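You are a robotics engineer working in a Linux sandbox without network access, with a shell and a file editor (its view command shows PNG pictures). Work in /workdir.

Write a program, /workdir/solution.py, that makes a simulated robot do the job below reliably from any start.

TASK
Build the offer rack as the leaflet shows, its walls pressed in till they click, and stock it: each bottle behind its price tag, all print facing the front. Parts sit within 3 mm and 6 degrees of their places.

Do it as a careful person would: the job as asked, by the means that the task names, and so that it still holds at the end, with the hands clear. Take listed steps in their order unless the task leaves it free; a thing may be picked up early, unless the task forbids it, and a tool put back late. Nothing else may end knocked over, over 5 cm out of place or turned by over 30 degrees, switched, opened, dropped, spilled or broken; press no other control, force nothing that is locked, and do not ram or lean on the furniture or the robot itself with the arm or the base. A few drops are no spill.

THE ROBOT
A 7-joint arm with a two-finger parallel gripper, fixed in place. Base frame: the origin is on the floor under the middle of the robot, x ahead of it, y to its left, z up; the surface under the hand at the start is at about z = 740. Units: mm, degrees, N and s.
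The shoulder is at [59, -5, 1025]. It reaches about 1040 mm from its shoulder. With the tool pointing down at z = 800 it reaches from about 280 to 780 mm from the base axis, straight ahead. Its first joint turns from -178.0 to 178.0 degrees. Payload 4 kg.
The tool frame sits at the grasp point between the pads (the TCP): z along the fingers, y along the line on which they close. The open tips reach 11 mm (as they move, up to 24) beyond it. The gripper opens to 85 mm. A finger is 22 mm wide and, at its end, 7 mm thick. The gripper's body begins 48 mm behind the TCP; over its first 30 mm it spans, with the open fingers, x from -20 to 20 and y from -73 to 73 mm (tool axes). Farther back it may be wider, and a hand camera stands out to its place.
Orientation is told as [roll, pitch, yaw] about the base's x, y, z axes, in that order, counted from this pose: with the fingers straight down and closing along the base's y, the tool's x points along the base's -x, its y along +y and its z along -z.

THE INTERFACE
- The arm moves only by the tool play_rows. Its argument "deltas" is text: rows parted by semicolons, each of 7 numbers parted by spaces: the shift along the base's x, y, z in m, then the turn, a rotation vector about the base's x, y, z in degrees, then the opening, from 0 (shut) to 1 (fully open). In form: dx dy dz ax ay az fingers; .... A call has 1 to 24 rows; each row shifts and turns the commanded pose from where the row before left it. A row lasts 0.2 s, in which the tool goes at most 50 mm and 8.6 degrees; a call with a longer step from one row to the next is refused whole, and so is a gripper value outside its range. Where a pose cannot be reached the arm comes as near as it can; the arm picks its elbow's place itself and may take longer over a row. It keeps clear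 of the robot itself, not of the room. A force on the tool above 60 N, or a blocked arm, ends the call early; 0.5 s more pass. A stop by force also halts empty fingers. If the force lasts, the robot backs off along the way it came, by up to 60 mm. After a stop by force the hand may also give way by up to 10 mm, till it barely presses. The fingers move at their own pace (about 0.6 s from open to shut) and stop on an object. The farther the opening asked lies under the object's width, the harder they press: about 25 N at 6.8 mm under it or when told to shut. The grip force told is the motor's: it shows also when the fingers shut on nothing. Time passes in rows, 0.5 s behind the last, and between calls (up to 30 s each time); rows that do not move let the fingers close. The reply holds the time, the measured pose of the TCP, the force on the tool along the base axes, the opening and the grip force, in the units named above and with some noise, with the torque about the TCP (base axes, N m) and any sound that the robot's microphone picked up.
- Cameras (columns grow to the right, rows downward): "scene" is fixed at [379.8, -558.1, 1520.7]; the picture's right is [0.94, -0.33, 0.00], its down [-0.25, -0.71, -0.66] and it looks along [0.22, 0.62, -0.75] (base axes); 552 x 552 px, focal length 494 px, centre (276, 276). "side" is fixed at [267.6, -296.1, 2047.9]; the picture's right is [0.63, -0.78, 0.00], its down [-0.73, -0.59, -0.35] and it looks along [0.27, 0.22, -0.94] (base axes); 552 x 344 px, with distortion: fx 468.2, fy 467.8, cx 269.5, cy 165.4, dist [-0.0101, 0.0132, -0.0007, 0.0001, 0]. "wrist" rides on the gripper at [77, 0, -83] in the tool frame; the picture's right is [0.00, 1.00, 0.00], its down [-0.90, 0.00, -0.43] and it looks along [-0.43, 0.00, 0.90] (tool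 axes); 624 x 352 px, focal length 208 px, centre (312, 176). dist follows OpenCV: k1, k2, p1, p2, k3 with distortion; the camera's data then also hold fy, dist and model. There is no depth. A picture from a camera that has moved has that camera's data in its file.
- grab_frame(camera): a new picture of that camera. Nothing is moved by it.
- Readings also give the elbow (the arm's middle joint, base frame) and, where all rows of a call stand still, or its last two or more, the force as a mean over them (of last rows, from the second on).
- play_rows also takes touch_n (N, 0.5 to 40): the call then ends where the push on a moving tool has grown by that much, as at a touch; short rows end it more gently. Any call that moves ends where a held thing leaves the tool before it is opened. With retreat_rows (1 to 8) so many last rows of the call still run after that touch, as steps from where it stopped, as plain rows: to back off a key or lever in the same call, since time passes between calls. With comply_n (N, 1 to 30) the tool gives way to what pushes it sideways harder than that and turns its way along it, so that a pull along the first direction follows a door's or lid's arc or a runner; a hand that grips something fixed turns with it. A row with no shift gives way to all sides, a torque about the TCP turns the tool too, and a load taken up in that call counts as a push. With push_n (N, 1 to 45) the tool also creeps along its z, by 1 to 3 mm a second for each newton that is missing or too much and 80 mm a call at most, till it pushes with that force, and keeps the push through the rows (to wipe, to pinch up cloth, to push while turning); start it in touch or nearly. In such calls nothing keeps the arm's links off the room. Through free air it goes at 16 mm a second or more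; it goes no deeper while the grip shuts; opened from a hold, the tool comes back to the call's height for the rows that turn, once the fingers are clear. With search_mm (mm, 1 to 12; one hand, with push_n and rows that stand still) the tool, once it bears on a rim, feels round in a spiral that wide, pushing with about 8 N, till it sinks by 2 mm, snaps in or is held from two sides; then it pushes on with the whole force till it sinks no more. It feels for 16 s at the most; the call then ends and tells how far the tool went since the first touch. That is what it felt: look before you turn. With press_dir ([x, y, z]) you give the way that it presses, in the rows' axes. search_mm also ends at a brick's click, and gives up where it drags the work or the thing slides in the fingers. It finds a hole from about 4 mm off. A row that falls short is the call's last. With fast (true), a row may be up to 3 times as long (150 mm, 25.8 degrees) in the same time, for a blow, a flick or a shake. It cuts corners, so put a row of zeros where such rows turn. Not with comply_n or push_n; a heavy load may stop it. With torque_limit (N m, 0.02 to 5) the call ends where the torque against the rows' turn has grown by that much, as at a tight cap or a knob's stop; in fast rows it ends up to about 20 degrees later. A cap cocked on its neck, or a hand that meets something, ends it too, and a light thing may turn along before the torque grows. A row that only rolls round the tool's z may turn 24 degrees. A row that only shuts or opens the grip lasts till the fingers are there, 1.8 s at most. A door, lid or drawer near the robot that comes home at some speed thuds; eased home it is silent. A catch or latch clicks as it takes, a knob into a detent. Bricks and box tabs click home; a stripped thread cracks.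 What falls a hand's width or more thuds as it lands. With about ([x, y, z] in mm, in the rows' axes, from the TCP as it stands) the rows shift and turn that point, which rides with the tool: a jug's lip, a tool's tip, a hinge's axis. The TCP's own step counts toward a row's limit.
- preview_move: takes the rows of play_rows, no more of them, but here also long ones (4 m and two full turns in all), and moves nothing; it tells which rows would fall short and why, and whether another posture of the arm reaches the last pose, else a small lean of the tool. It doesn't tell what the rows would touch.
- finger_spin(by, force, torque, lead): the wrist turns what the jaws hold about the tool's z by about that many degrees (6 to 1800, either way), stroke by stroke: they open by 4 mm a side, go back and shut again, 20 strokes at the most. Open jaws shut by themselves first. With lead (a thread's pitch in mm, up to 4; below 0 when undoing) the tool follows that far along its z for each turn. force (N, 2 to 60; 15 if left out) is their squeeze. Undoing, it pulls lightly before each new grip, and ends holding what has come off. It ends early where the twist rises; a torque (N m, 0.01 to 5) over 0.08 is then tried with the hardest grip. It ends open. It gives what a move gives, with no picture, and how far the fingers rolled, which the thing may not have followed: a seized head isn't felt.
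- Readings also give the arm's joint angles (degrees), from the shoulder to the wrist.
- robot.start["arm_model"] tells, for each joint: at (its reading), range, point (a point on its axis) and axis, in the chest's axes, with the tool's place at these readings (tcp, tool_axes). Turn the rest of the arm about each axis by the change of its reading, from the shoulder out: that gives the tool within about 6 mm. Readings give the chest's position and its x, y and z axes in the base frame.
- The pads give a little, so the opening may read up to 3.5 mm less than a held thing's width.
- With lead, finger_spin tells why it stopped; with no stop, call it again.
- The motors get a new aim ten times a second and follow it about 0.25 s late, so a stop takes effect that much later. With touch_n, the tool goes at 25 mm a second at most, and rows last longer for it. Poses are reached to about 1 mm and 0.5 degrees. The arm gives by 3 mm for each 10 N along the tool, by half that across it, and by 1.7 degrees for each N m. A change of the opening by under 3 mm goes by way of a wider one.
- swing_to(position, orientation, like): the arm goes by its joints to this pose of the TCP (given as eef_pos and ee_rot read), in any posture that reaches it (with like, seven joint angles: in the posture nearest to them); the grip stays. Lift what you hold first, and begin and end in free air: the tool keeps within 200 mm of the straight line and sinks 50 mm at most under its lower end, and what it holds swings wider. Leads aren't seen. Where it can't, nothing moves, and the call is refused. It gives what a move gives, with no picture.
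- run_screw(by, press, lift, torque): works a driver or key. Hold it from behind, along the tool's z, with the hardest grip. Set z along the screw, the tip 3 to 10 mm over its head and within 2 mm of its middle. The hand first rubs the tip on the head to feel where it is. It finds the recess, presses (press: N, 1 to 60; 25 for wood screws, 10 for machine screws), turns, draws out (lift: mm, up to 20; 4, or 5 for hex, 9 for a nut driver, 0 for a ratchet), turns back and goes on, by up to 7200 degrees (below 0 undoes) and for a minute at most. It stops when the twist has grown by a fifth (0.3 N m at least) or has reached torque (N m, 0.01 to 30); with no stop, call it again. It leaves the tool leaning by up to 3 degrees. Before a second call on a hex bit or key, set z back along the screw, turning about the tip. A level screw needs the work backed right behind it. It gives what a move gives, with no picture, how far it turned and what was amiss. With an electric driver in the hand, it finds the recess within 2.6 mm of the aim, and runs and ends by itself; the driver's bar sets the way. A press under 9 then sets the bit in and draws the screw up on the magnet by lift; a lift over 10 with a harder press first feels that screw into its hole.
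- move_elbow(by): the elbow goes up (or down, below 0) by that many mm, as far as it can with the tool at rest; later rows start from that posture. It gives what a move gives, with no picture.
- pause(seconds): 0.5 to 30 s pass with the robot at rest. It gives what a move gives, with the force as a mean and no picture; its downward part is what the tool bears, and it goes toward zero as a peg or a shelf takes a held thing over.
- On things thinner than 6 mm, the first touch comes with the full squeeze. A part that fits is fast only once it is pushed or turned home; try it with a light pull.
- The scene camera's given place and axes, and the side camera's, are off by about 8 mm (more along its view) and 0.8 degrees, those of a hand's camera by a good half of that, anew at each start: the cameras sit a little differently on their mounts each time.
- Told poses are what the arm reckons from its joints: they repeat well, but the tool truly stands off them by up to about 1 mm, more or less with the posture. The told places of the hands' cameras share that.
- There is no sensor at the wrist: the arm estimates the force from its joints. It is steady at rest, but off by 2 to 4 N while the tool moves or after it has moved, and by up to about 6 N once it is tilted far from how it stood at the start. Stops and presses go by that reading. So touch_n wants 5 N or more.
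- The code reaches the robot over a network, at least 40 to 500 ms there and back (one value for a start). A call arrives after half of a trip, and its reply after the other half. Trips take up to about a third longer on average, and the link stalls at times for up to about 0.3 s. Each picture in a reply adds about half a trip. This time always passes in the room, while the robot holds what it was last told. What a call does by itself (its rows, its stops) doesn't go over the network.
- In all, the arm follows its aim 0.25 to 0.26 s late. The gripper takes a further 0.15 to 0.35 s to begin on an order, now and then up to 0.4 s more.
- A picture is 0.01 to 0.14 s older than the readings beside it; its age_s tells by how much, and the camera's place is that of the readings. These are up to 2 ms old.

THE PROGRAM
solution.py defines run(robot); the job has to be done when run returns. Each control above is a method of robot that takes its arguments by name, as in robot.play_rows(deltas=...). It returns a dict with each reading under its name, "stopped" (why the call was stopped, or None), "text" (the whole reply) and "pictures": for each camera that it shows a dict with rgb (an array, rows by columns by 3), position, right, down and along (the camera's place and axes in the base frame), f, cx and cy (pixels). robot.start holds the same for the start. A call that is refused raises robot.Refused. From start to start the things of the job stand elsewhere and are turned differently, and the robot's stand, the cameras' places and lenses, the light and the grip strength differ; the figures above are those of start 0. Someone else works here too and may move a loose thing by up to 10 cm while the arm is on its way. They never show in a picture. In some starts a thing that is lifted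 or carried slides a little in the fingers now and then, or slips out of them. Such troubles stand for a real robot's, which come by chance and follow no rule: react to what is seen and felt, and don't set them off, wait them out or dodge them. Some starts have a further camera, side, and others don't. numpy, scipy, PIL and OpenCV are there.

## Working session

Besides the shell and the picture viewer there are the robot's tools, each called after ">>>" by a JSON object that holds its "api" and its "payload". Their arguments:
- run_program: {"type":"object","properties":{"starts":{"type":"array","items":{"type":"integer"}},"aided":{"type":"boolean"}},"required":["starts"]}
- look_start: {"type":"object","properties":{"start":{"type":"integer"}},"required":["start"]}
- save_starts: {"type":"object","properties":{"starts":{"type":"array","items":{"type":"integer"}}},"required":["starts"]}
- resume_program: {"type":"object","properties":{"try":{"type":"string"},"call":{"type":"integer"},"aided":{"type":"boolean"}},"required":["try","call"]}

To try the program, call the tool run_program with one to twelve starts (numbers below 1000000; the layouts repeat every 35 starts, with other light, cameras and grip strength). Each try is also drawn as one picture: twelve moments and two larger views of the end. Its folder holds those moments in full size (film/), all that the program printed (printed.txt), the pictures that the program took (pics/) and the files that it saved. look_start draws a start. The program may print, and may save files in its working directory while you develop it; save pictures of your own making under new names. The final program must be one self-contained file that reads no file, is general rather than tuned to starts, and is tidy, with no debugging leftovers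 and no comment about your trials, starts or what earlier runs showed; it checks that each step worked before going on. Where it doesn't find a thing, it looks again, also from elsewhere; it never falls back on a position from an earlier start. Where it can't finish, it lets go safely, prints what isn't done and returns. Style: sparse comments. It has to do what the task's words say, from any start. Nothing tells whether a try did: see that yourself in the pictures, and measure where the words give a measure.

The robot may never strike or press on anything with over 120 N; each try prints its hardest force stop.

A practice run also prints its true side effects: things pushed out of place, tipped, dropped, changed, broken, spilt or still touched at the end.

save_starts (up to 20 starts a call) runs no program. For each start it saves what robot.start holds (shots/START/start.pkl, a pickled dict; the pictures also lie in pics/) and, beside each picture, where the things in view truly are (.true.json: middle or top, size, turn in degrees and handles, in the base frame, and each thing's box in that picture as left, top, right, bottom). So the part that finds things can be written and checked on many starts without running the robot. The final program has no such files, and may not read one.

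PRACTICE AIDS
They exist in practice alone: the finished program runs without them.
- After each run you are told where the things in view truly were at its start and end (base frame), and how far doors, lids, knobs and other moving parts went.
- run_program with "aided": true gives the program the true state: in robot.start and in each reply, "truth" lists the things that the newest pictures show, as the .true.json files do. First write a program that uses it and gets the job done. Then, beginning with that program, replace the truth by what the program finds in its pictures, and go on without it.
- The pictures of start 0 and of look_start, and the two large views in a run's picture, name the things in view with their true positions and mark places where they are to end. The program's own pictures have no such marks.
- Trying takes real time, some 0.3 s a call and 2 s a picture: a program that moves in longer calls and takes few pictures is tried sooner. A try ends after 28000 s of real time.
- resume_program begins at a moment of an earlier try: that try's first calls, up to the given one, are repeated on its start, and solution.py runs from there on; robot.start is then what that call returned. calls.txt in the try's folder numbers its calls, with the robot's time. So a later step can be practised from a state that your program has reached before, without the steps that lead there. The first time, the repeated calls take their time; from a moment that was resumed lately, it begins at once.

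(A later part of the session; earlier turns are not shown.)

View /tmp/a.png

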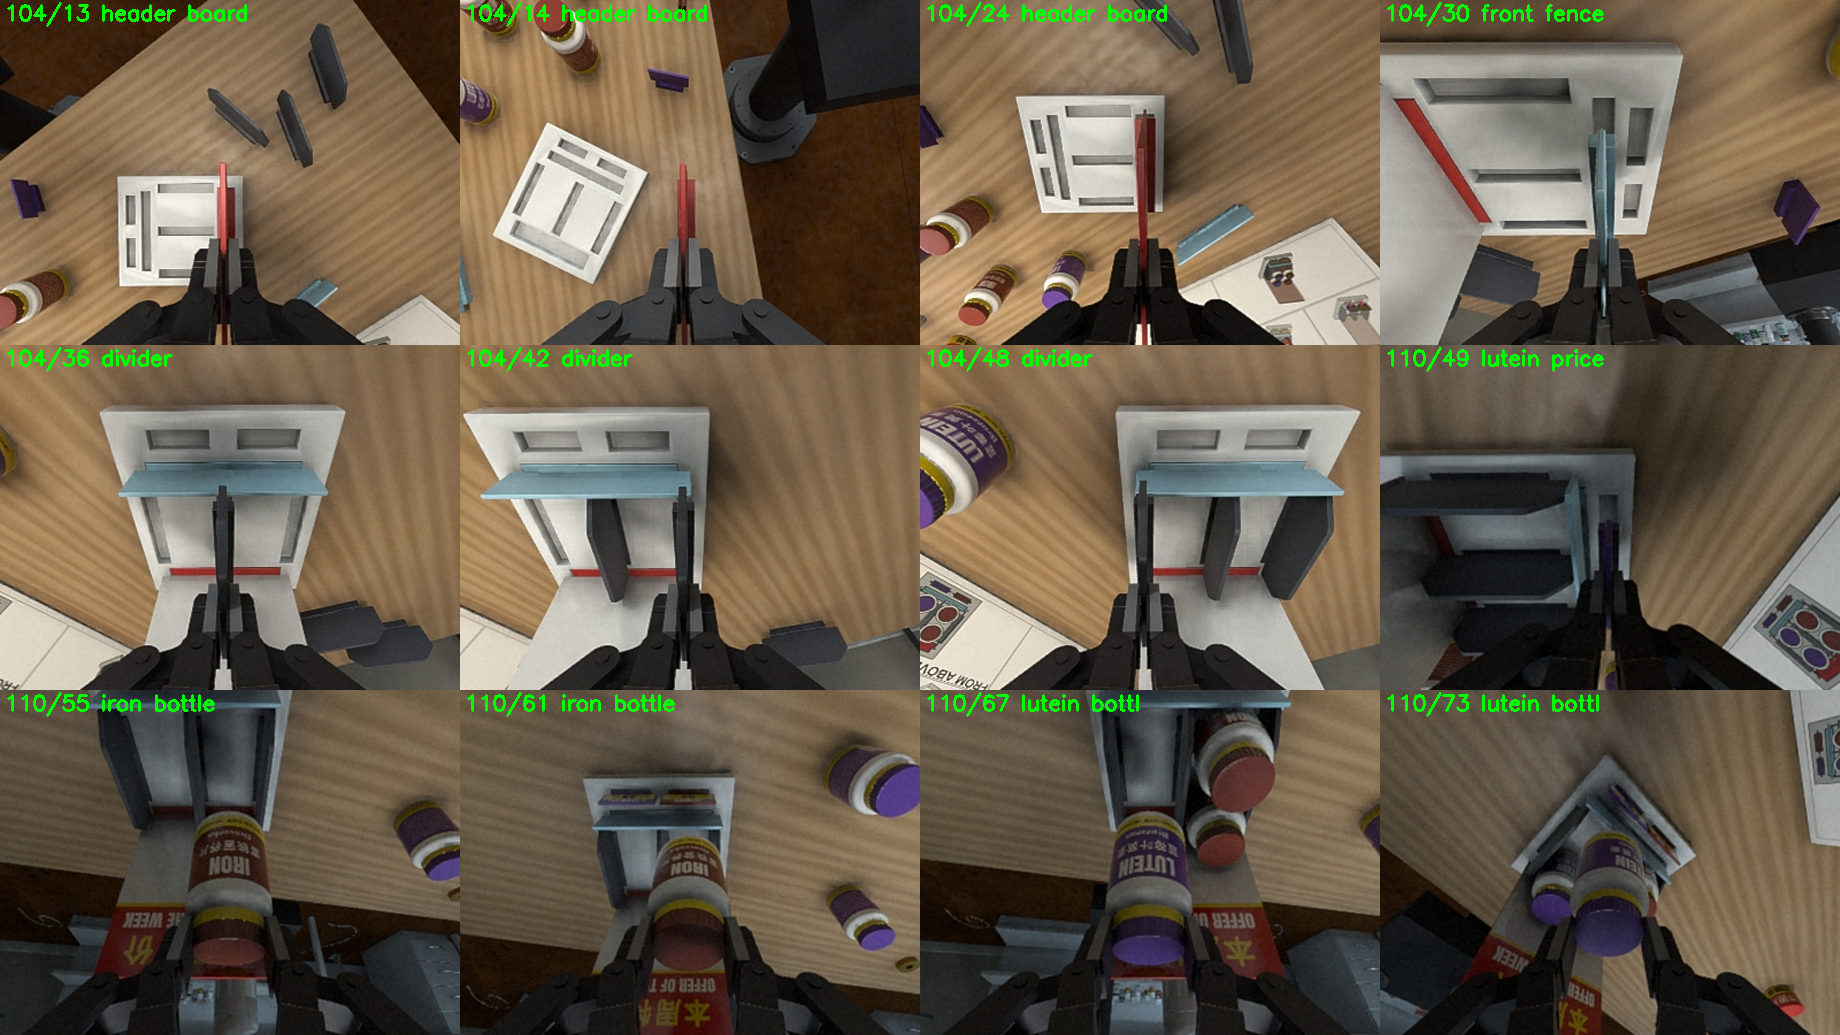

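```bash
cd /workdir && ls && ls src dev runs && wc -l src/* dev/*.py && cat src/a_geometry.py src/b_shapes.py
```

```text
build_exp.sh
build_true.sh
dev
lib_dev.py
pics
runs
shots
solution.py
src
start0
dev:
exp_base.py
exp_rake.py
exp_right.py
fake.py
grip.py
leaf.py
measure.py
measure2.py
slips.py
study.py
true_world.py

runs:
002_start1
004_start0
005_start0
006_start0
007_start0
008_start2
008_start21
008_start26
008_start27
008_start3
008_start7
009_start0
009_start19
009_start24
010_start101
010_start102
010_start103
010_start104
010_start105
010_start106
010_start107
010_start108
010_start109
010_start110
010_start111
010_start112
011_start13
011_start2
011_start23
011_start31
011_start4
011_start5
011_start6
011_start9
012_start16
012_start23
012_start31
012_start33
012_start4
012_start6

src:
a_geometry.py
b_shapes.py
c_kin.py
e_plan.py
f_arm.py
g_job.py
   82 src/a_geometry.py
  122 src/b_shapes.py
   99 src/c_kin.py
  298 src/e_plan.py
  138 src/f_arm.py
  276 src/g_job.py
   30 dev/exp_base.py
   87 dev/exp_rake.py
   97 dev/exp_right.py
   66 dev/fake.py
   17 dev/grip.py
   40 dev/leaf.py
   48 dev/measure.py
   26 dev/measure2.py
   16 dev/slips.py
   29 dev/study.py
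   76 dev/true_world.py
 1547 total
"""Build and stock the offer rack, guided by the wrist camera. Units: mm, degrees, N."""
from dataclasses import dataclass, replace
from functools import lru_cache
from heapq import heappop, heappush
from itertools import count, islice, product

import cv2
import numpy as np
from scipy.ndimage import gaussian_filter1d, map_coordinates
from scipy.optimize import least_squares
from scipy.spatial import cKDTree
from scipy.spatial.transform import Rotation

TABLE = 740.0
UP = np.array([0.0, 0.0, 1.0])
TOOL_DOWN = np.diag([-1.0, 1.0, -1.0])


def wrap(angle, period=360):
    return (angle + period / 2) % period - period / 2


def rot(axis, angle):
    c, s = np.cos(np.radians(angle)), np.sin(np.radians(angle))
    i, j = (axis + 1) % 3, (axis + 2) % 3
    m = np.zeros(np.shape(angle) + (3, 3))
    m[..., axis, axis] = 1
    m[..., i, i] = m[..., j, j] = c
    m[..., j, i], m[..., i, j] = s, -s
    return m


def unit(v):
    return v / (np.linalg.norm(v, axis=-1, keepdims=True) + 1e-9)


def bearing(v):
    return float(np.degrees(np.arctan2(v[1], v[0])))


@dataclass(frozen=True, eq=False)
class Pose:
    p: np.ndarray
    R: np.ndarray

    def __matmul__(self, other):
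        return Pose(self.p + self.R @ other.p, self.R @ other.R)

    def inverse(self):
        return Pose(-self.R.T @ self.p, self.R.T)

    def apply(self, points):
        return points @ self.R.T + self.p

    def local(self, points):
        return (points - self.p) @ self.R

    def shifted(self, by):
        return Pose(self.p + by, self.R)

    def raised(self, by):
        return self.shifted(by * UP)

    def step_to(self, other):
        turn = Rotation.from_matrix(other.R @ self.R.T).as_rotvec(degrees=True)
        return np.r_[other.p - self.p, turn]

    def stepped(self, step):
        return Pose(self.p + step[:3], Rotation.from_rotvec(step[3:], degrees=True).as_matrix() @ self.R)

    @property
    def yaw(self):
        return bearing(self.R[:, 0])

    @property
    def lean(self):
        return float(np.degrees(np.arccos(min(1.0, abs(self.R[2, 2])))))


def flat(x, y, yaw, z=TABLE):
    return Pose(np.array([x, y, z], float), rot(2, yaw))


# ---------------------------------------------------------------- the parts
# A part's frame stands under its middle, with x along its length and the print facing -y.

FOOT = 10.0
PLINTH_TOP = 22.0


def sheet(corner, u, v, step):
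    """Points that cover the parallelogram spanned by u and v."""
    a, b = (np.linspace(0, 1, int(np.linalg.norm(w) / step) + 2) for w in (u, v))
    return (np.add(corner, a[:, None, None] * u) + b[:, None] * v).reshape(-1, 3)


class Plate:
    """A wall or a price tag: a thin plate on a wider foot."""

    def __init__(self, name, colour, length, height, thick, foot, bite, chamfer=0, printed=None):
        self.name, self.colour, self.printed = name, colour, printed
        self.length, self.height, self.thick, self.foot = length, height, thick, foot
        self.bite, self.chamfer = bite, chamfer
        self.period = 360 if printed else 180
        self.clicks = length > 100
        self.radius = length / 2
        self.width = thick
        self.open_gap, self.lift = 22, 58 if chamfer else 42
        self.release_gap = 14 if self.clicks else 8
        face = sheet((-length / 2, 0, FOOT), (length, 0, 0), (0, 0, height - FOOT), 6)
        face = face[length / 2 - abs(face[:, 0]) + height - face[:, 2] >= chamfer - 1]
        top = sheet((-foot[0] / 2, -foot[1] / 2, FOOT), (foot[0], 0, 0), (0, foot[1], 0), 8)
        side = np.array([0, thick / 2, 0])
        self.skin = np.vstack([face + side, face - side, top, top * (1, 1, 0)])

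    def holds(self):
        """Tool poses in the part's frame, each with a measure of how poor a hold it is."""
        offsets = (0, -12, 12, -25, 25, -38, 38) if self.clicks else (0, -10, 10)
        for flip, tilt, x in product((0, 180), range(-64, 65, 8), offsets):
            if abs(x) > self.foot[0] / 2 - 9:
                continue
            R = rot(1, tilt) @ rot(2, flip) @ TOOL_DOWN
            tip = np.array([x + 9 * R[0, 2], 0, self.height - self.bite + 11 * abs(R[2, 0])])
            tool = Pose(tip - tip_reach(self.thick) * R[:, 2], R)
            if hand_clearance(tool, self.open_gap, self.skin, first=3) > 6:
                yield tool, (tilt / 26) ** 2 + (x / 22) ** 2


class Bottle:
    height, radius, cap_radius, cap_foot, shoulder = 85.0, 24.5, 20.0, 67.0, 58.0
    width, open_gap, release_gap, lift = 40, 60, 47, 94
    period, clicks = 360, False

    def __init__(self, name, colour):
        self.name, self.colour = name, colour
        ring = rot(2, np.arange(0, 360, 15.0))[:, :, 0]
        profile = [(self.radius, z) for z in range(0, 61, 10)] + [(20, 67), (20, 76), (20, 85), (10, 85)]
        self.skin = np.vstack([r * ring + z * UP for r, z in profile])

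    def holds(self):
        for turn, tilt in product(range(0, 360, 15), (0, 12, -12, 20, -20, 30, -30, 40, -40)):
            R = rot(2, turn) @ rot(1, tilt) @ TOOL_DOWN
            tip = self.cap_foot + 7 * abs(np.sin(np.radians(tilt)))
            behind = tip_reach(self.width) - (78 - tip) / abs(R[2, 2])
            yield Pose(78 * UP - behind * R[:, 2], R), ((tilt + 6) / 26) ** 2


class Plinth:
    name, colour, period = "plinth", "white", 360
    size, height, radius = (152.0, 172.0), PLINTH_TOP, 115.0
    pockets = ((0, 63.5, 111.2, 23.2), (0, -48, 111.2, 13.2),
               (-59, 7.5, 13.2, 77.4), (0, 7.5, 13.2, 77.4), (59, 7.5, 13.2, 77.4),
               (-29.5, -69.2, 41.2, 13.2), (29.5, -69.2, 41.2, 13.2))
    skin = sheet((-76, -86, PLINTH_TOP), (152, 0, 0), (0, 172, 0), 8)


class Leaflet:
    """The leaning board; its frame stands under the middle of its lower edge."""
    name, colour, period = "leaflet", "white", 360
    length, depth, height, radius = 420.0, 134.0, 265.0, 250.0
    skin = sheet((-length / 2, 0, 0), (length, 0, 0), (0, depth, height), 10)


PLINTH, LEAFLET = Plinth(), Leaflet()
HEADER = Plate("header board", "red", 128, 188, 3, (110, 22), bite=27, printed="white")
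FENCE = Plate("front fence", "blue", 128, 44, 4, (110, 12), bite=22)
DIVIDER = Plate("divider", "dark", 105, 56, 4, (76.4, 12), bite=24, chamfer=16)
IRON_TAG = Plate("iron price tag", "brown", 54, 36, 3, (40, 12), bite=18, printed="yellow")
LUTEIN_TAG = Plate("lutein price tag", "purple", 54, 36, 3, (40, 12), bite=18, printed="yellow")
IRON, LUTEIN = Bottle("iron bottle", "brown"), Bottle("lutein bottle", "purple")

# The leaflet's steps, each with its place in the plinth's frame.
SEAT = PLINTH_TOP - FOOT
STEPS = (
    (HEADER, flat(0, 63.5, 0, SEAT)),
    (FENCE, flat(0, -48, 0, SEAT)),
    (DIVIDER, flat(0, 7.5, 90, SEAT)),
    (DIVIDER, flat(-59, 7.5, 90, SEAT)),
    (DIVIDER, flat(59, 7.5, 90, SEAT)),
    (IRON_TAG, flat(-29.5, -69.2, 0, SEAT)),
    (LUTEIN_TAG, flat(29.5, -69.2, 0, SEAT)),
    (IRON, flat(-29.5, 34.5, 0, PLINTH_TOP)),
    (IRON, flat(-29.5, -19.5, 0, PLINTH_TOP)),
    (LUTEIN, flat(29.5, 34.5, 0, PLINTH_TOP)),
    (LUTEIN, flat(29.5, -19.5, 0, PLINTH_TOP)),
)
HALF_TURN = flat(0, 0, 180, 0)


@dataclass(eq=False)
class Thing:
    shape: object
    pose: Pose
    place: Pose = None

    @property
    def skin(self):
        return self.pose.apply(self.shape.skin)


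@lru_cache(maxsize=None)
def holds(shape):
    return sorted(shape.holds(), key=lambda hold: hold[1])
```

```bash
cd /workdir && cat src/c_kin.py src/e_plan.py
```

```text
# ---------------------------------------------------------------- arm and hand model

SHOULDER = np.array([60.0, 0.0, 1024.7])
UPPER_ARM, FOREARM, HAND = 420.8, 314.4, 309.5
JOINT_LIMITS = np.array([175, 126, 175, 145, 175, 117, 175.0])
JOINT_COMFORT = np.array([20, 20, 20, 8, 20, 14, 20.0])
SWIVELS = np.array([0, 12, -12, 25, -25, 38, -38, 52, -52, 66, -66.0])


def forward(q):
    """Tool pose and elbow place at the joint angles q."""
    upper = rot(2, q[0]) @ rot(1, q[1])
    fore = upper @ rot(2, -q[2]) @ rot(1, q[3])
    tool = fore @ rot(2, -q[4]) @ rot(1, q[5]) @ rot(2, 180 - q[6])
    elbow = SHOULDER + UPPER_ARM * upper[:, 2]
    return Pose(elbow + FOREARM * fore[:, 2] + HAND * tool[:, 2], tool), elbow


@lru_cache(maxsize=256)
def postures(pose):
    """Joint angles for each elbow swivel and wrist side, and how awkward they are (inf: out of range)."""
    reach = pose.p - HAND * pose.R[:, 2] - SHOULDER
    span = np.linalg.norm(reach)
    if not 200 < span < UPPER_ARM + FOREARM - 4:
        return np.zeros((2 * len(SWIVELS), 7)), np.full(2 * len(SWIVELS), np.inf)
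    line = reach / span
    side = unit(np.cross(UP, line))
    along = (span ** 2 + UPPER_ARM ** 2 - FOREARM ** 2) / (2 * span)
    a = np.radians(SWIVELS)[:, None]
    elbow = along * line + np.sqrt(UPPER_ARM ** 2 - along ** 2) * (np.cos(a) * np.cross(line, side) + np.sin(a) * side)

    def aim(v):
        return np.degrees([np.arctan2(v[:, 1], v[:, 0]), np.arccos(np.clip(unit(v)[:, 2], -1, 1))])

    q1, q2 = aim(elbow)
    frame = rot(2, q1) @ rot(1, q2)
    q3, q4 = aim(np.einsum("nij,ni->nj", frame, reach - elbow))
    frame = frame @ rot(2, q3) @ rot(1, q4)
    q5, q6 = aim(pose.R[:, 2] @ frame)
    frame = frame @ rot(2, q5) @ rot(1, q6)
    q7, _ = aim(pose.R[:, 0] @ frame)
    q = np.r_[np.c_[q1, q2, -q3, q4, -q5, q6, wrap(180 - q7)], np.c_[q1, q2, -q3, q4, wrap(180 - q5), -q6, wrap(-q7)]]
    room, bend = JOINT_LIMITS - abs(q), abs(q[:, 5])
    cost = (np.tile(SWIVELS, 2) / 45) ** 2 + 4 * (np.maximum(0, 1 - room / JOINT_COMFORT) ** 2).sum(1)
    cost += 4 * np.maximum(0, 1 - bend / 30) ** 2 + 4 * np.maximum(0, 1 - q[:, 3] / 35) ** 2
    cost += (q[:, 4] / 120) ** 4 + 1.5 * (q[:, 5] < 0)
    return q, np.where((room.min(1) > 3) & (bend > 8), cost, np.inf)


def posture(*poses):
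    """One elbow place that serves all the poses: (awkwardness, joint angles for each)."""
    qs, costs = map(np.array, zip(*map(postures, poses)))
    cost = costs.max(0)
    cost[abs(np.diff(qs, axis=0)).max((0, 2), initial=0) > 60] = np.inf
    best = cost.argmin()
    return cost[best], qs[:, best]


def tip_reach(gap):
    return 24 - 57.15 * (1 - np.sqrt(1 - ((gap / 2 - 5) / 57.15) ** 2))


def hand_boxes(gap):
    """Boxes (low corner, high corner) in the tool frame; y stands for both sides."""
    tip, g = tip_reach(gap), gap / 2
    return np.array([
        [(-11, g, tip - 38), (11, g + 13, tip)],
        [(-15, g, tip - 52), (15, g + 30, tip - 38)],
        [(-20, 6, -58), (20, min(g + 43, 74), tip - 50)],
        [(-20, 0, -95), (20, 74, -58)],
        [(-20, 0, -105), (20, 43, -48)],
        [(-38, 0, -270), (38, 38, -103)],
        [(-59, 0, -123), (-30, 20, -84)],
        [(35, 0, -128), (102, 17, -83)],
        [(30, 0, -170), (82, 47, -143)],
        [(-48, 0, -355), (48, 48, -262)],
    ])


def box_distance(boxes, points):
    outside = np.maximum(np.maximum(boxes[:, :1] - points, points - boxes[:, 1:]), 0)
    return np.sqrt((outside ** 2).sum(2).min(initial=1e6))


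def hand_clearance(tool, gap, points, first=0):
    """Least distance from the hand to the points; far ones count as 60 mm."""
    p = tool.local(points)
    p[:, 1] = abs(p[:, 1])
    near = (p[:, 1] < 135) & (abs(p[:, 0] - 20) < 145) & (p[:, 2] < 85)
    return min(60.0, box_distance(hand_boxes(gap)[first:], p[near]))


def hand_bottom(tool, gap, first=0):
    boxes, up = hand_boxes(gap)[first:], tool.R[2]
    lowest = np.minimum(boxes[:, 0] * up, boxes[:, 1] * up)
    lowest[:, 1] = -boxes[:, 1, 1] * abs(up[1])
    return tool.p[2] + lowest.sum(1).min()


# ---------------------------------------------------------------- planning

HOVER = 42.0
JOINT_SWEEP = np.array([1, 1, 0.7, 0.7, 0.4, 0.4, 0.2])
DRAWN_IN = (13, 0, 88, 0, 79)


def strain(tool, gap, obstacles, lift=HOVER):
    """How hard it is for the hand to come down to this pose (inf: it cannot)."""
    cost, _ = posture(tool, tool.raised(lift))
    if not np.isfinite(cost) or hand_bottom(tool, gap) < TABLE + 5 or hand_bottom(tool, gap, 3) < TABLE + 25:
        return np.inf
    fingers, body = hand_clearance(tool, gap, obstacles), hand_clearance(tool, gap, obstacles, first=2)
    if fingers < 1 or body < 4:
        return np.inf
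    return cost + 4 * max(0, 1 - fingers / 9) ** 2 + 12 * max(0, 1 - body / 24) ** 2


def nearby(points, pose, radius=420):
    return points[np.hypot(*(points[:, :2] - pose.p[:2]).T) < radius]


@dataclass(frozen=True, eq=False)
class Pick:
    cost: float
    hold: Pose = None
    entry: Pose = None
    closing: Pose = None
    gap: float = 0.0


@dataclass(frozen=True, eq=False)
class Move:
    cost: float
    pick: Pick = None
    goal: Pose = None
    final: bool = True


def tipped(pivot, angle):
    R = rot(0, angle)
    return Pose(pivot - R @ pivot, R)


def plan_pick(part, hold, obstacles):
    """A plate out of upright reach is met with a leaning hand and tipped into line with it."""
    shape, tool = part.shape, part.pose @ hold
    best = Pick(strain(tool, shape.open_gap, obstacles), hold, tool, tool, shape.open_gap)
    if best.cost < 4 or isinstance(shape, Bottle):
        return best
    toward = np.sign(part.pose.local(SHOULDER)[1])
    pinch = (shape.height - shape.bite / 2) * UP
    for lean in (10, 18, 26, 34, 42, -10, -18):
        cost = 2.5 + (lean / 17) ** 2
        if cost >= best.cost:
            continue
        angle = -toward * lean
        entry = part.pose @ tipped(pinch, angle) @ hold
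        gap = shape.thick + 15 + shape.bite * np.tan(np.radians(abs(lean)))
        cost += strain(entry, gap, obstacles)
        edge = np.array([0, -np.sign(angle) * shape.foot[1] / 2, 0])
        for pivot, extra in ((edge, 0), (pinch, 2)):
            if cost + extra < best.cost:
                leaning = part.pose @ tipped(pivot, angle)
                closing = leaning @ hold
                room = cKDTree(obstacles).query(leaning.apply(shape.skin))[0].min()
                if room > 9 and np.isfinite(strain(closing, gap, obstacles)):
                    best = Pick(cost + extra, hold, entry, closing, gap)
    return best


def best_move(shape, part, goals, at_start, at_goal):
    """The cheapest direct move; with no part or no goals, only the other end counts."""
    best = Move(np.inf)
    for hold, cost in holds(shape):
        if cost >= best.cost:
            break
        goal = None
        if goals:
            strains = [strain(goal @ hold, shape.release_gap, at_goal, shape.lift) for goal in goals]
            cost, goal = cost + min(strains), goals[np.argmin(strains)]
        if cost < best.cost:
            pick = plan_pick(part, hold, at_start) if part else Pick(0, hold)
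            if cost + pick.cost < best.cost:
                best = Move(cost + pick.cost, pick, goal)
    return best


def free_spots(world, part, reach):
    """Bare places on the table with this much room round them, easiest to reach first."""
    spots = world.bare_table(reach + 6)
    others = world.obstacles(part)
    spots = spots[cKDTree(others[:, :2]).query(spots)[0] > reach + 12]
    radial = np.hypot(*spots.T)
    return spots[np.argsort(abs(radial - 560) + 0.25 * np.hypot(*(spots - part.pose.p[:2]).T))]


def rest_for(world, part, hold, then=None):
    """Where a part in this hold can be stood on the table, to be taken by the hold `then`."""
    shape, obstacles = part.shape, world.obstacles(part)
    best, tried = (np.inf, None), []
    for spot in free_spots(world, part, shape.radius):
        if any(np.hypot(*(spot - other)) < 45 for other in tried):
            continue
        tried.append(spot)
        near = nearby(obstacles, flat(*spot, 0))
        for yaw in range(0, 360, 20):
            rest = flat(*spot, yaw)
            cost = strain(rest @ hold, shape.open_gap, near)
            if then is not None and cost < best[0]:
                cost += strain(rest @ then, shape.open_gap, near)
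            best = min(best, (cost, rest), key=lambda option: option[0])
        if best[0] < 0.4 * len(tried) or len(tried) > 25:
            break
    return best


def seats(shape, plinth, place):
    seat = plinth @ place
    return [seat, seat @ HALF_TURN] if shape.period == 180 else [seat]


def plan_move(world, part, place):
    """Straight to the place, or first to a rest on the table for a better hold."""
    shape, obstacles = part.shape, world.obstacles(part)
    goals = seats(shape, world.plinth.pose, place)
    at_start, at_goal = nearby(obstacles, part.pose), nearby(obstacles, goals[0])
    direct = best_move(shape, part, goals, at_start, at_goal)
    if direct.cost < 6:
        return direct
    put = best_move(shape, None, goals, None, at_goal)
    take = best_move(shape, part, None, at_start, None)
    cost = put.cost + take.cost + 5
    if cost < direct.cost:
        rest_cost, rest = rest_for(world, part, take.pick.hold, put.pick.hold)
        if cost + rest_cost < direct.cost:
            return Move(cost + rest_cost, take.pick, rest, False)
    return direct


def placing_costs(world, plinth):
    """How hard each step is with the plinth at this pose."""
    around = nearby(world.obstacles(world.plinth, *world.seated), plinth)
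    rack = plinth.apply(PLINTH.skin)
    for shape, place in STEPS:
        if not world.part_at(place):
            yield best_move(shape, None, seats(shape, plinth, place), None, np.vstack([around, rack])).cost
        rack = np.vstack([rack, (plinth @ place).apply(shape.skin)])


def plinth_holds(world):
    """Holds with one fingertip in the middle pocket and one in a side pocket, or on a wall."""
    if not world.seated:
        for x, flip, tilt in product((-29.5, 29.5), (90, 270), (0, 10, -10)):
            R = rot(0, tilt) @ rot(2, flip) @ TOOL_DOWN
            tip = np.array([x, 7.5, PLINTH_TOP - 6.5 + 11 * abs(R[1, 2])])
            yield Pose(tip - tip_reach(46) * R[:, 2], R), 51.5, 46, (tilt / 10) ** 2
    for wall in world.seated:
        if wall.shape in (FENCE, DIVIDER):
            for hold, cost in holds(wall.shape)[:30]:
                yield wall.place @ hold, wall.shape.open_gap, wall.shape.thick, cost


def plan_shift(world):
    """(hold, gap, width, pose) to slide the plinth to if some place is beyond reach, else None."""
    here = world.plinth.pose
    if max(placing_costs(world, here), default=0) < 11:
        return None
    obstacles = world.obstacles(world.plinth, *world.seated)
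    tree, table = cKDTree(obstacles[:, :2]), cKDTree(world.bare_table(4))
    room = min(14.0, tree.query(here.apply(PLINTH.skin)[:, :2])[0].min() - 1)
    inward = bearing(SHOULDER - here.p)
    grips = list(plinth_holds(world))
    for reach in (44, 75, 110):
        best = (np.inf, None)
        for heading, turn in product((0, 35, -35, 65, -65), (0, 22, -22)):
            step = np.r_[rot(2, inward + heading) @ (reach, 0, 0), 0, 0, turn]
            way = np.vstack([here.stepped(step * t).apply(PLINTH.skin)[:, :2] for t in (0.3, 0.6, 1)])
            there = here.stepped(step)
            outline = there.apply(PLINTH.skin)
            fresh = box_distance_each(here.local(outline)) > 15
            if tree.query(way)[0].min() < room or table.query(outline[fresh, :2])[0].max(initial=0) > 18:
                continue
            grip_cost, grip = min(
                ((cost + strain(here @ hold, gap, obstacles) + strain(there @ hold, gap, obstacles),
                  (hold, gap, width)) for hold, gap, width, cost in grips),
                key=lambda option: option[0], default=(np.inf, None))
            total = grip_cost + abs(turn) / 8
            for cost in placing_costs(world, there):
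                total += cost if cost < 11 else np.inf
                if total >= best[0]:
                    break
            if total < best[0]:
                best = (total, grip + (there,))
        if best[1]:
            return best[1]
    return None


def box_distance_each(points):
    return np.hypot(*np.maximum(abs(points[:, :2]) - np.divide(PLINTH.size, 2), 0).T)


class Route:
    """Finds a clear way for the hand and what it holds."""

    def __init__(self, obstacles, gap, load=None):
        self.obstacles, self.gap = obstacles, gap
        self.tree = cKDTree(obstacles)
        self.load = np.zeros((0, 3)) if load is None else load[::3]

    def bottom(self, tool):
        return tool.apply(self.load)[:, 2].min(initial=hand_bottom(tool, self.gap))

    def clearance(self, tool):
        load = self.tree.query(tool.apply(self.load), distance_upper_bound=60)[0].min(initial=60)
        return min(load, hand_clearance(tool, self.gap, self.obstacles), self.bottom(tool) - TABLE)

    def clear(self, tools, margin):
        """The margin holds throughout, save where an end of the way is itself tighter."""
        run = np.cumsum([0] + [np.linalg.norm(a.p - b.p) for a, b in zip(tools, tools[1:])])
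        need = np.minimum(0.6 * self.clearance(tools[0]) + 0.15 * np.maximum(run - 40, 0), margin)
        need = np.minimum(0.6 * self.clearance(tools[-1]) + 0.15 * np.maximum(run[-1] - run - 40, 0), need)
        coarse_first = sorted(range(len(tools)), key=lambda k: -(k & -k))
        return all(self.clearance(tools[k]) >= need[k] for k in coarse_first)

    def line_clear(self, a, b, margin=12):
        step = a.step_to(b)
        samples = int(np.linalg.norm(step[:3]) / 12 + np.linalg.norm(step[3:]) / 5) + 2
        return self.clear([a.stepped(step * t) for t in np.linspace(0, 1, samples)], margin)

    def exits(self, tool):
        """Ways from this pose into open air, shortest first; each is a list of poses."""
        frame = 38 * rot(2, bearing(tool.p - SHOULDER))
        tight, limit = min(14.0, 0.85 * self.clearance(tool)), posture(tool)[0] + 7
        lean = np.cross(tool.R[:, 2], -UP)
        order = count()
        queue, seen = [(0.0, next(order), (0, 0, 0, 0), [])], set()
        while queue and len(seen) < 900:
            cost, _, cell, way = heappop(queue)
            if cell in seen:
                continue
            pose = tool.stepped(np.r_[frame @ cell[:3], 8 * cell[3] * unit(lean)])
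            if way and (posture(way[-1], pose)[0] > limit or self.clearance(pose) < tight):
                seen.add(cell)
                continue
            if way and not self.line_clear(way[-1], pose):
                continue
            seen.add(cell)
            way = way + [pose]
            if self.bottom(pose) > TABLE + 108 and self.clearance(pose) > 16:
                yield way
            for step in product((-1, 0, 1), (-1, 0, 1), (0, 1), range(1 + (8 * cell[3] + 5 < tool.lean))):
                length = np.hypot(*step[:2]) + 0.35 * step[2] + 1.5 * step[3]
                heappush(queue, (cost + length, next(order), tuple(np.add(cell, step)), way))

    def shortened(self, way):
        far = next((k for k in range(len(way) - 1, 1, -1) if self.line_clear(way[0], way[k])), 1)
        return way[:1] + (self.shortened(way[far:]) if len(way) > 1 else [])

    def swing_clear(self, qa, qb):
        tools = [forward(q)[0] for q in np.linspace(qa, qb, int(abs(qb - qa) @ JOINT_SWEEP / 2.5) + 3)]
        return min(map(self.bottom, tools)) > TABLE + 100 and self.clear(tools, 32)

    def find(self, start, q_start, goal, q_goal):
        """(poses to rise by, joint angles to swing through, poses to come down by), as low as is safe."""
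        outs, ins = self.exits(start), self.exits(goal)
        out, into = next(outs, None), next(ins, None)
        for height in (0, 140, 175, 210, 245, 280):
            while out and self.bottom(out[-1]) < TABLE + height:
                out = next(outs, None)
            while into and self.bottom(into[-1]) < TABLE + height:
                into = next(ins, None)
            if not out or not into:
                break
            path = [nearest_posture(out[-1], q_start), nearest_posture(into[-1], q_goal)]
            if self.swing_clear(*path):
                return self.shortened(out), path, self.shortened(into)[::-1]
        ends = [self.draw_in(start, q_start), self.draw_in(goal, q_goal)]
        if None in ends or not self.swing_clear(ends[0][2], ends[1][2]):
            return None
        return ends[0][0], [*ends[0][1:], *ends[1][:0:-1]], ends[1][0][::-1]

    def draw_in(self, tool, like):
        """A way out and on to a posture high up near the robot."""
        for way in islice(self.exits(tool), 150):
            q = nearest_posture(way[-1], like)
            hub = np.r_[q[0], DRAWN_IN, q[6]]
            if self.swing_clear(q, hub):
                return self.shortened(way), q, hub
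        return None


def nearest_posture(tool, like):
    q, cost = postures(tool)
    return q[np.argmin(abs(q - like).sum(1) + np.where(np.isfinite(cost), cost, 1e4))]
```

```bash
cd /workdir && cat src/f_arm.py src/g_job.py
```

```text
# ---------------------------------------------------------------- arm control

class Mishap(Exception):
    """A step did not go as planned; it may be tried again."""


class Arm:
    def __init__(self, robot):
        self.robot, self.reply = robot, robot.start
        self.aim, self.gap = self.pose, 85.0
        self.part = self.hold = None
        self.snapped = False

    @property
    def pose(self):
        turn = Rotation.from_euler("xyz", self.reply["ee_rot"], degrees=True).as_matrix()
        return Pose(np.array(self.reply["eef_pos"], float), turn @ TOOL_DOWN)

    @property
    def joints(self):
        return np.array(self.reply["joint angles"], float)

    @property
    def opening(self):
        return float(self.reply["finger_gap"])

    def holding(self, width):
        return max(1.2, width - 6) < self.opening < width + 3

    def note(self, reply):
        self.reply = reply
        self.snapped |= any(word in str(reply.get("heard", "")) for word in ("snap", "click"))
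        if reply["stopped"]:
            self.aim = self.pose
        if self.part and not self.holding(self.part.shape.width):
            name, self.part = self.part.shape.name, None
            raise Mishap(f"the {name} slipped out of the fingers")

    def rows(self, steps, **options):
        text = ";".join(" ".join(f"{v:.6f}" for v in (*step[:3] / 1000, *step[3:], self.gap / 85)) for step in steps)
        self.note(self.robot.play_rows(deltas=text, **options))
        return self.reply["stopped"]

    def still(self, rows=1, **options):
        return self.rows([np.zeros(6)] * rows, **options)

    def grip(self, gap):
        self.gap = gap
        self.still()

    def slide(self, goal, pace=36, **options):
        """Straight to the goal; returns why the arm stopped early, if it did."""
        step = self.aim.step_to(goal)
        left = int(max(np.linalg.norm(step[:3]) / pace, np.linalg.norm(step[3:]) / 8)) + 1
        step = step / left
        while left:
            rows = min(left, 24)
            left -= rows
            self.aim = self.aim.stepped(step * rows)
            if self.rows([step] * rows, **options):
                return self.reply["stopped"]
        return None

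    def near(self, goal, distance=2.0, angle=1.2):
        off = self.pose.step_to(goal)
        return np.linalg.norm(off[:3]) < distance and np.linalg.norm(off[3:]) < angle

    def go(self, goal, pace=36):
        """Straight to the goal through free air."""
        for _ in range(3):
            stopped = self.slide(goal, pace)
            if self.near(goal):
                return
            self.aim = self.pose
            if stopped and np.linalg.norm(self.reply["force"]) > 15:
                break
        if not self.near(goal, 6, 4):
            raise Mishap("the arm fell short of its pose")

    def lower(self, goal, force=8):
        """Slowly to the goal; returns the height that was left when something was felt."""
        self.slide(goal, 4, touch_n=force)
        return self.pose.p[2] - goal.p[2]

    def press(self, force, **options):
        self.still(5, push_n=force, press_dir=[0, 0, -1], **options)
        self.aim = self.pose

    def rise(self, by):
        self.slide(self.aim.raised(by), 14)
        self.aim = self.aim if self.near(self.aim) else self.pose

    def jump(self, goal, like):
        turn = Rotation.from_matrix(goal.R @ TOOL_DOWN).as_euler("xyz", degrees=True)
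        reply = self.robot.swing_to(position=goal.p.tolist(), orientation=turn.tolist(), like=like.tolist())
        self.aim = goal
        self.note(reply)

    def swing(self, qa, qb, goal=None, depth=0):
        """By the joints from qa to qb, in shorter hops where the robot refuses a long one."""
        goal = goal or forward(qb)[0]
        try:
            self.jump(goal, qb)
        except self.robot.Refused:
            if depth == 3:
                self.go(goal)
            else:
                self.swing(qa, (qa + qb) / 2, None, depth + 1)
                self.swing((qa + qb) / 2, qb, goal, depth + 1)

    def route(self, obstacles):
        load = self.hold.local(self.part.shape.skin) if self.part else None
        return Route(obstacles, min(85.0, self.opening), load)

    def travel(self, goal, obstacles, then=None):
        """To any pose by a clear way, in a posture that also suits the pose `then`."""
        cost, qs = posture(goal, then or goal)
        if not np.isfinite(cost):
            cost, qs = posture(goal)
        if not np.isfinite(cost):
            raise Mishap("a pose is out of reach")
        route = self.route(obstacles)
        step = self.aim.step_to(goal)
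        if (abs(qs[0] - self.joints).max() < 32 and np.linalg.norm(step[:2]) < 170
                and route.line_clear(self.aim, goal)):
            return self.go(goal)
        way = route.find(self.aim, self.joints, goal, qs[0])
        if way is None:
            raise Mishap("no clear way was found")
        out, path, into = way
        for pose in out[1:]:
            self.go(pose)
        for k in range(1, len(path)):
            self.swing(path[k - 1], path[k], into[0] if k == len(path) - 1 else None)
        for pose in into:
            if not self.near(pose):
                self.go(pose)

# ---------------------------------------------------------------- the job

# Survey poses: distance and bearing from the base, height, turn about the tool, outward tilt.
SURVEY = ((450, 48, 1060, -28, 0), (450, 17, 1060, -28, 0), (450, -14, 1060, -28, 0),
          (690, -6, 1070, 180, 12), (690, 18, 1070, 180, 12), (690, 42, 1070, 180, 12))
WIDER_SURVEY = ((600, 60, 1060, -90, 0), (600, 32, 1060, -90, 0), (600, 4, 1060, -90, 0),
                (520, -28, 1060, -90, 0), (400, 0, 1040, 180, -8), (400, 38, 1040, 180, -8))


def survey_pose(distance, heading, height, turn, tilt):
    return Pose(rot(2, heading) @ (distance, 0, height), rot(2, heading) @ rot(1, -tilt) @ rot(2, turn) @ TOOL_DOWN)


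class Job:
    def __init__(self, robot):
        self.robot, self.arm, self.world = robot, Arm(robot), World()

    def look(self):
        arm = self.arm
        picture = self.robot.grab_frame(camera="wrist")["pictures"]["wrist"]
        return self.world.view(picture, arm.pose, arm.opening, arm.part, arm.hold)

    def travel(self, goal, then=None):
        self.arm.travel(goal, self.world.obstacles(self.arm.part), then)

    def open_hand(self, gap):
        if abs(self.arm.gap - gap) >= 3:
            self.arm.grip(gap)

    def views_from(self, poses):
        views = []
        for pose in poses:
            try:
                self.travel(pose)
            except Mishap:
                continue
            views.append(self.look())
        return views

    # ------------------------------------------------------------ looking

    def survey(self):
        """Find everything from high up, and from further places if something is missing."""
        self.open_hand(85)
        views = self.views_from(survey_pose(*place) for place in SURVEY)
        if not self.world.find_all(views):
            views += self.views_from(survey_pose(*place) for place in WIDER_SURVEY)
            self.world.find_all(views)
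        if self.world.plinth is None:
            raise Mishap("the plinth was not found")
        return views

    def calibrate(self, views):
        """The plinth seen with the hand turned four ways tells how the camera sits on its mount."""
        plinth = self.world.plinth.pose
        frame = flat(*plinth.p[:2], bearing(plinth.p))
        route = self.arm.route(self.world.obstacles())
        poses = []
        for turn, x, y in ((180, -40, -50), (90, 0, -10), (-90, -80, 20), (-25, -30, 60)):
            for height, tilt in product((170, 215, 260), (8, 25, -10)):
                pose = frame @ Pose(np.array([x - tilt, y, height]), rot(1, -tilt) @ rot(2, turn) @ TOOL_DOWN)
                if posture(pose)[0] < 4 and route.clearance(pose) > 30:
                    poses.append(pose)
                    break
        self.world.calibrate(views + self.views_from(poses))

    def vantage(self, tool, back, side):
        """A free pose drawn back from this one and to its side, or None."""
        route = self.arm.route(self.world.obstacles(self.arm.part))
        inward = unit((SHOULDER - tool.p) * (1, 1, 0))
        for further, share, pull in product((0, 35, 75), (1, 0.6), (0, 30, -30, 60)):
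            pose = (tool @ Pose(np.array([0, side * share, -back - further]), np.eye(3))).shifted(pull * inward)
            if posture(pose, tool)[0] < posture(tool)[0] + 3 and route.clearance(pose) > 18:
                return pose
        return None

    def examine(self, thing, tool):
        """Look at a thing from both sides of the pose in which it is to be taken."""
        back, side = (62, 105) if isinstance(thing.shape, Bottle) else (85, 70)
        poses = [pose for pose in (self.vantage(tool, back, side), self.vantage(tool, back, -side)) if pose]
        poses.sort(key=lambda pose: np.linalg.norm(pose.p - self.arm.aim.p))
        return self.views_from(poses)

    def confirm(self, views, *things):
        """Measure these things afresh, and make sure that nothing else in sight has been moved."""
        missing = self.world.update(views, things)
        if missing:
            raise Mishap("not where it was: " + ", ".join(thing.shape.name for thing in missing))

    # ------------------------------------------------------------ handling

    def plan(self, parts, place):
        move, part = min(((plan_move(self.world, part, place), part) for part in parts),
                         key=lambda option: option[0].cost)
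        if move.pick is None:
            raise Mishap(f"the {part.shape.name} cannot be reached")
        return move, part

    def take(self, parts, place):
        """Pick up the handiest of these parts; returns the move that it was picked up for."""
        arm = self.arm
        move, part = self.plan(parts, place)
        self.open_hand(max(move.pick.gap, 60))
        views = self.examine(part, move.pick.entry)
        self.confirm(views, part)
        move, _ = self.plan([part], place)
        pick, planned = move.pick, part.pose
        self.open_hand(pick.gap)
        self.travel(pick.entry.raised(HOVER), pick.closing)
        self.confirm(views + [self.look()], part)
        drift = part.pose @ planned.inverse()
        if np.linalg.norm(part.pose.p - planned.p) > 5 or abs(drift.yaw) > 8:
            raise Mishap(f"the {part.shape.name} has shifted")
        entry, closing = drift @ pick.entry, drift @ pick.closing
        if not arm.near(entry.raised(HOVER), 1.2):
            arm.go(entry.raised(HOVER))
        if arm.lower(entry, 10) > 4:
            arm.rise(HOVER)
            raise Mishap(f"the fingers met something above the {part.shape.name}")
        if not arm.near(closing):
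            arm.slide(closing, 6)
        self.close_on(part, part.pose.inverse() @ entry if pick.entry is pick.closing else pick.hold)
        return move

    def close_on(self, part, hold):
        arm, gap = self.arm, self.arm.gap
        arm.grip(part.shape.width + 7)
        arm.grip(0)
        if not arm.holding(part.shape.width):
            arm.grip(gap)
            arm.rise(HOVER)
            raise Mishap(f"the fingers missed the {part.shape.name}")
        arm.part, arm.hold, part.place = part, hold, None
        arm.rise(HOVER)

    def let_go(self, pose, gap):
        arm = self.arm
        part, arm.part = arm.part, None
        part.pose = pose
        arm.grip(gap)
        arm.rise(HOVER)

    def check_hold(self, view):
        """Measure how the part sits in the fingers now."""
        arm = self.arm
        hold = self.world.hold_seen(view, arm.part, arm.hold)
        if hold is None:
            raise Mishap(f"the {arm.part.shape.name} is not seen in the fingers")
        arm.hold = hold

    def stand(self, rest):
        """Stand the held part on the table."""
        arm = self.arm
        self.travel((rest @ arm.hold).raised(HOVER), rest @ arm.hold)
        view = self.look()
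        self.check_hold(view)
        self.confirm([view])
        goal = rest @ arm.hold
        arm.go(goal.raised(14))
        arm.lower(goal.raised(-4), 6)
        self.let_go(rest, arm.part.shape.open_gap)

    def put(self, place, flipped):
        """Bring the held part to its place in the rack and let go of it there."""
        arm, world = self.arm, self.world
        part, shape = arm.part, arm.part.shape
        place_as_held = place @ HALF_TURN if flipped else place
        bottle = isinstance(shape, Bottle)

        def goal():
            return world.plinth.pose @ place_as_held @ arm.hold

        front = -world.plinth.pose.R[:, 1]
        for away in (22, 14, 7, 0):
            wait = goal().raised(shape.lift).shifted(away * front * (shape.lift > HOVER))
            if posture(goal(), wait)[0] < posture(goal())[0] + 6:
                break
        self.travel(wait, goal())
        view = self.look()
        self.check_hold(view)
        self.confirm([view], world.plinth)
        if not np.isfinite(strain(goal(), shape.release_gap, nearby(world.obstacles(part), goal()))):
            raise Mishap(f"the {shape.name} is badly held for its place")
        arm.go(goal().raised(shape.lift))
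        if bottle:
            self.set_down(goal())
        else:
            self.insert(goal())
        part.place = place_as_held
        self.let_go(world.plinth.pose @ place_as_held, shape.release_gap)

    def set_down(self, goal):
        if self.arm.lower(goal.raised(-5), 6) > 10:
            self.arm.rise(60)
            raise Mishap("the bottle met something on its way down")

    def insert(self, goal):
        """Feel the foot into its pocket, and press a wall till it clicks."""
        arm, shape = self.arm, self.arm.part.shape
        arm.snapped = False
        if arm.lower(goal.raised(FOOT + 4), 7) > 3:
            arm.rise(45)
            raise Mishap(f"the {shape.name} met something on its way down")
        for _ in range(2):
            if arm.lower(goal.raised(-3), 7) < 3 + FOOT / 2:
                break
            arm.press(14, search_mm=4)
            if arm.pose.p[2] - goal.p[2] < FOOT / 2:
                break
        for force in (14, 20, 26) if shape.clicks else (8,):
            if not arm.snapped:
                arm.press(force)
        depth = arm.pose.p[2] - goal.p[2]
        if not arm.snapped and (shape.clicks or depth > 3):
            arm.rise(45)
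            raise Mishap(f"the {shape.name} did not go home")

    def shift_plinth(self):
        """Slide the plinth nearer if some place on it is beyond the arm."""
        arm, world = self.arm, self.world
        shift = plan_shift(world)
        if shift is None:
            return
        hold, gap, width, there = shift
        self.open_hand(gap)
        self.travel((world.plinth.pose @ hold).raised(75), world.plinth.pose @ hold)
        self.confirm([self.look()], world.plinth)
        grip = world.plinth.pose @ hold
        arm.go(grip.raised(30))
        if arm.lower(grip) < 3:
            arm.grip(0)
            if arm.holding(width):
                arm.slide(there @ hold, 5)
                world.move_rack(there)
            arm.grip(gap)
        arm.rise(75)
        self.confirm([self.look()], world.plinth)

    # ------------------------------------------------------------ the steps

    def install(self, shape, place):
        world = self.world
        parts = [thing for thing in world.things if thing.shape is shape and thing.place is None]
        if not parts:
            raise Mishap(f"no {shape.name} was found")
        move = self.take(parts, place)
        if not move.final:
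            self.stand(move.goal)
            return
        part = self.arm.part
        self.put(place, abs(wrap(move.goal.yaw - (world.plinth.pose @ place).yaw)) > 90)
        self.confirm(self.examine(part, self.arm.aim.raised(-HOVER)), world.plinth)

    def recover(self):
        arm = self.arm
        if arm.part:
            _, rest = rest_for(self.world, arm.part, arm.hold)
            self.stand(rest)
        self.survey()

    def run(self):
        self.calibrate(self.survey())
        self.shift_plinth()
        for shape, place in STEPS:
            for _ in range(5):
                try:
                    self.install(shape, place)
                except Mishap as mishap:
                    print(mishap)
                    self.recover()
                if self.world.part_at(place):
                    break
            else:
                return
```

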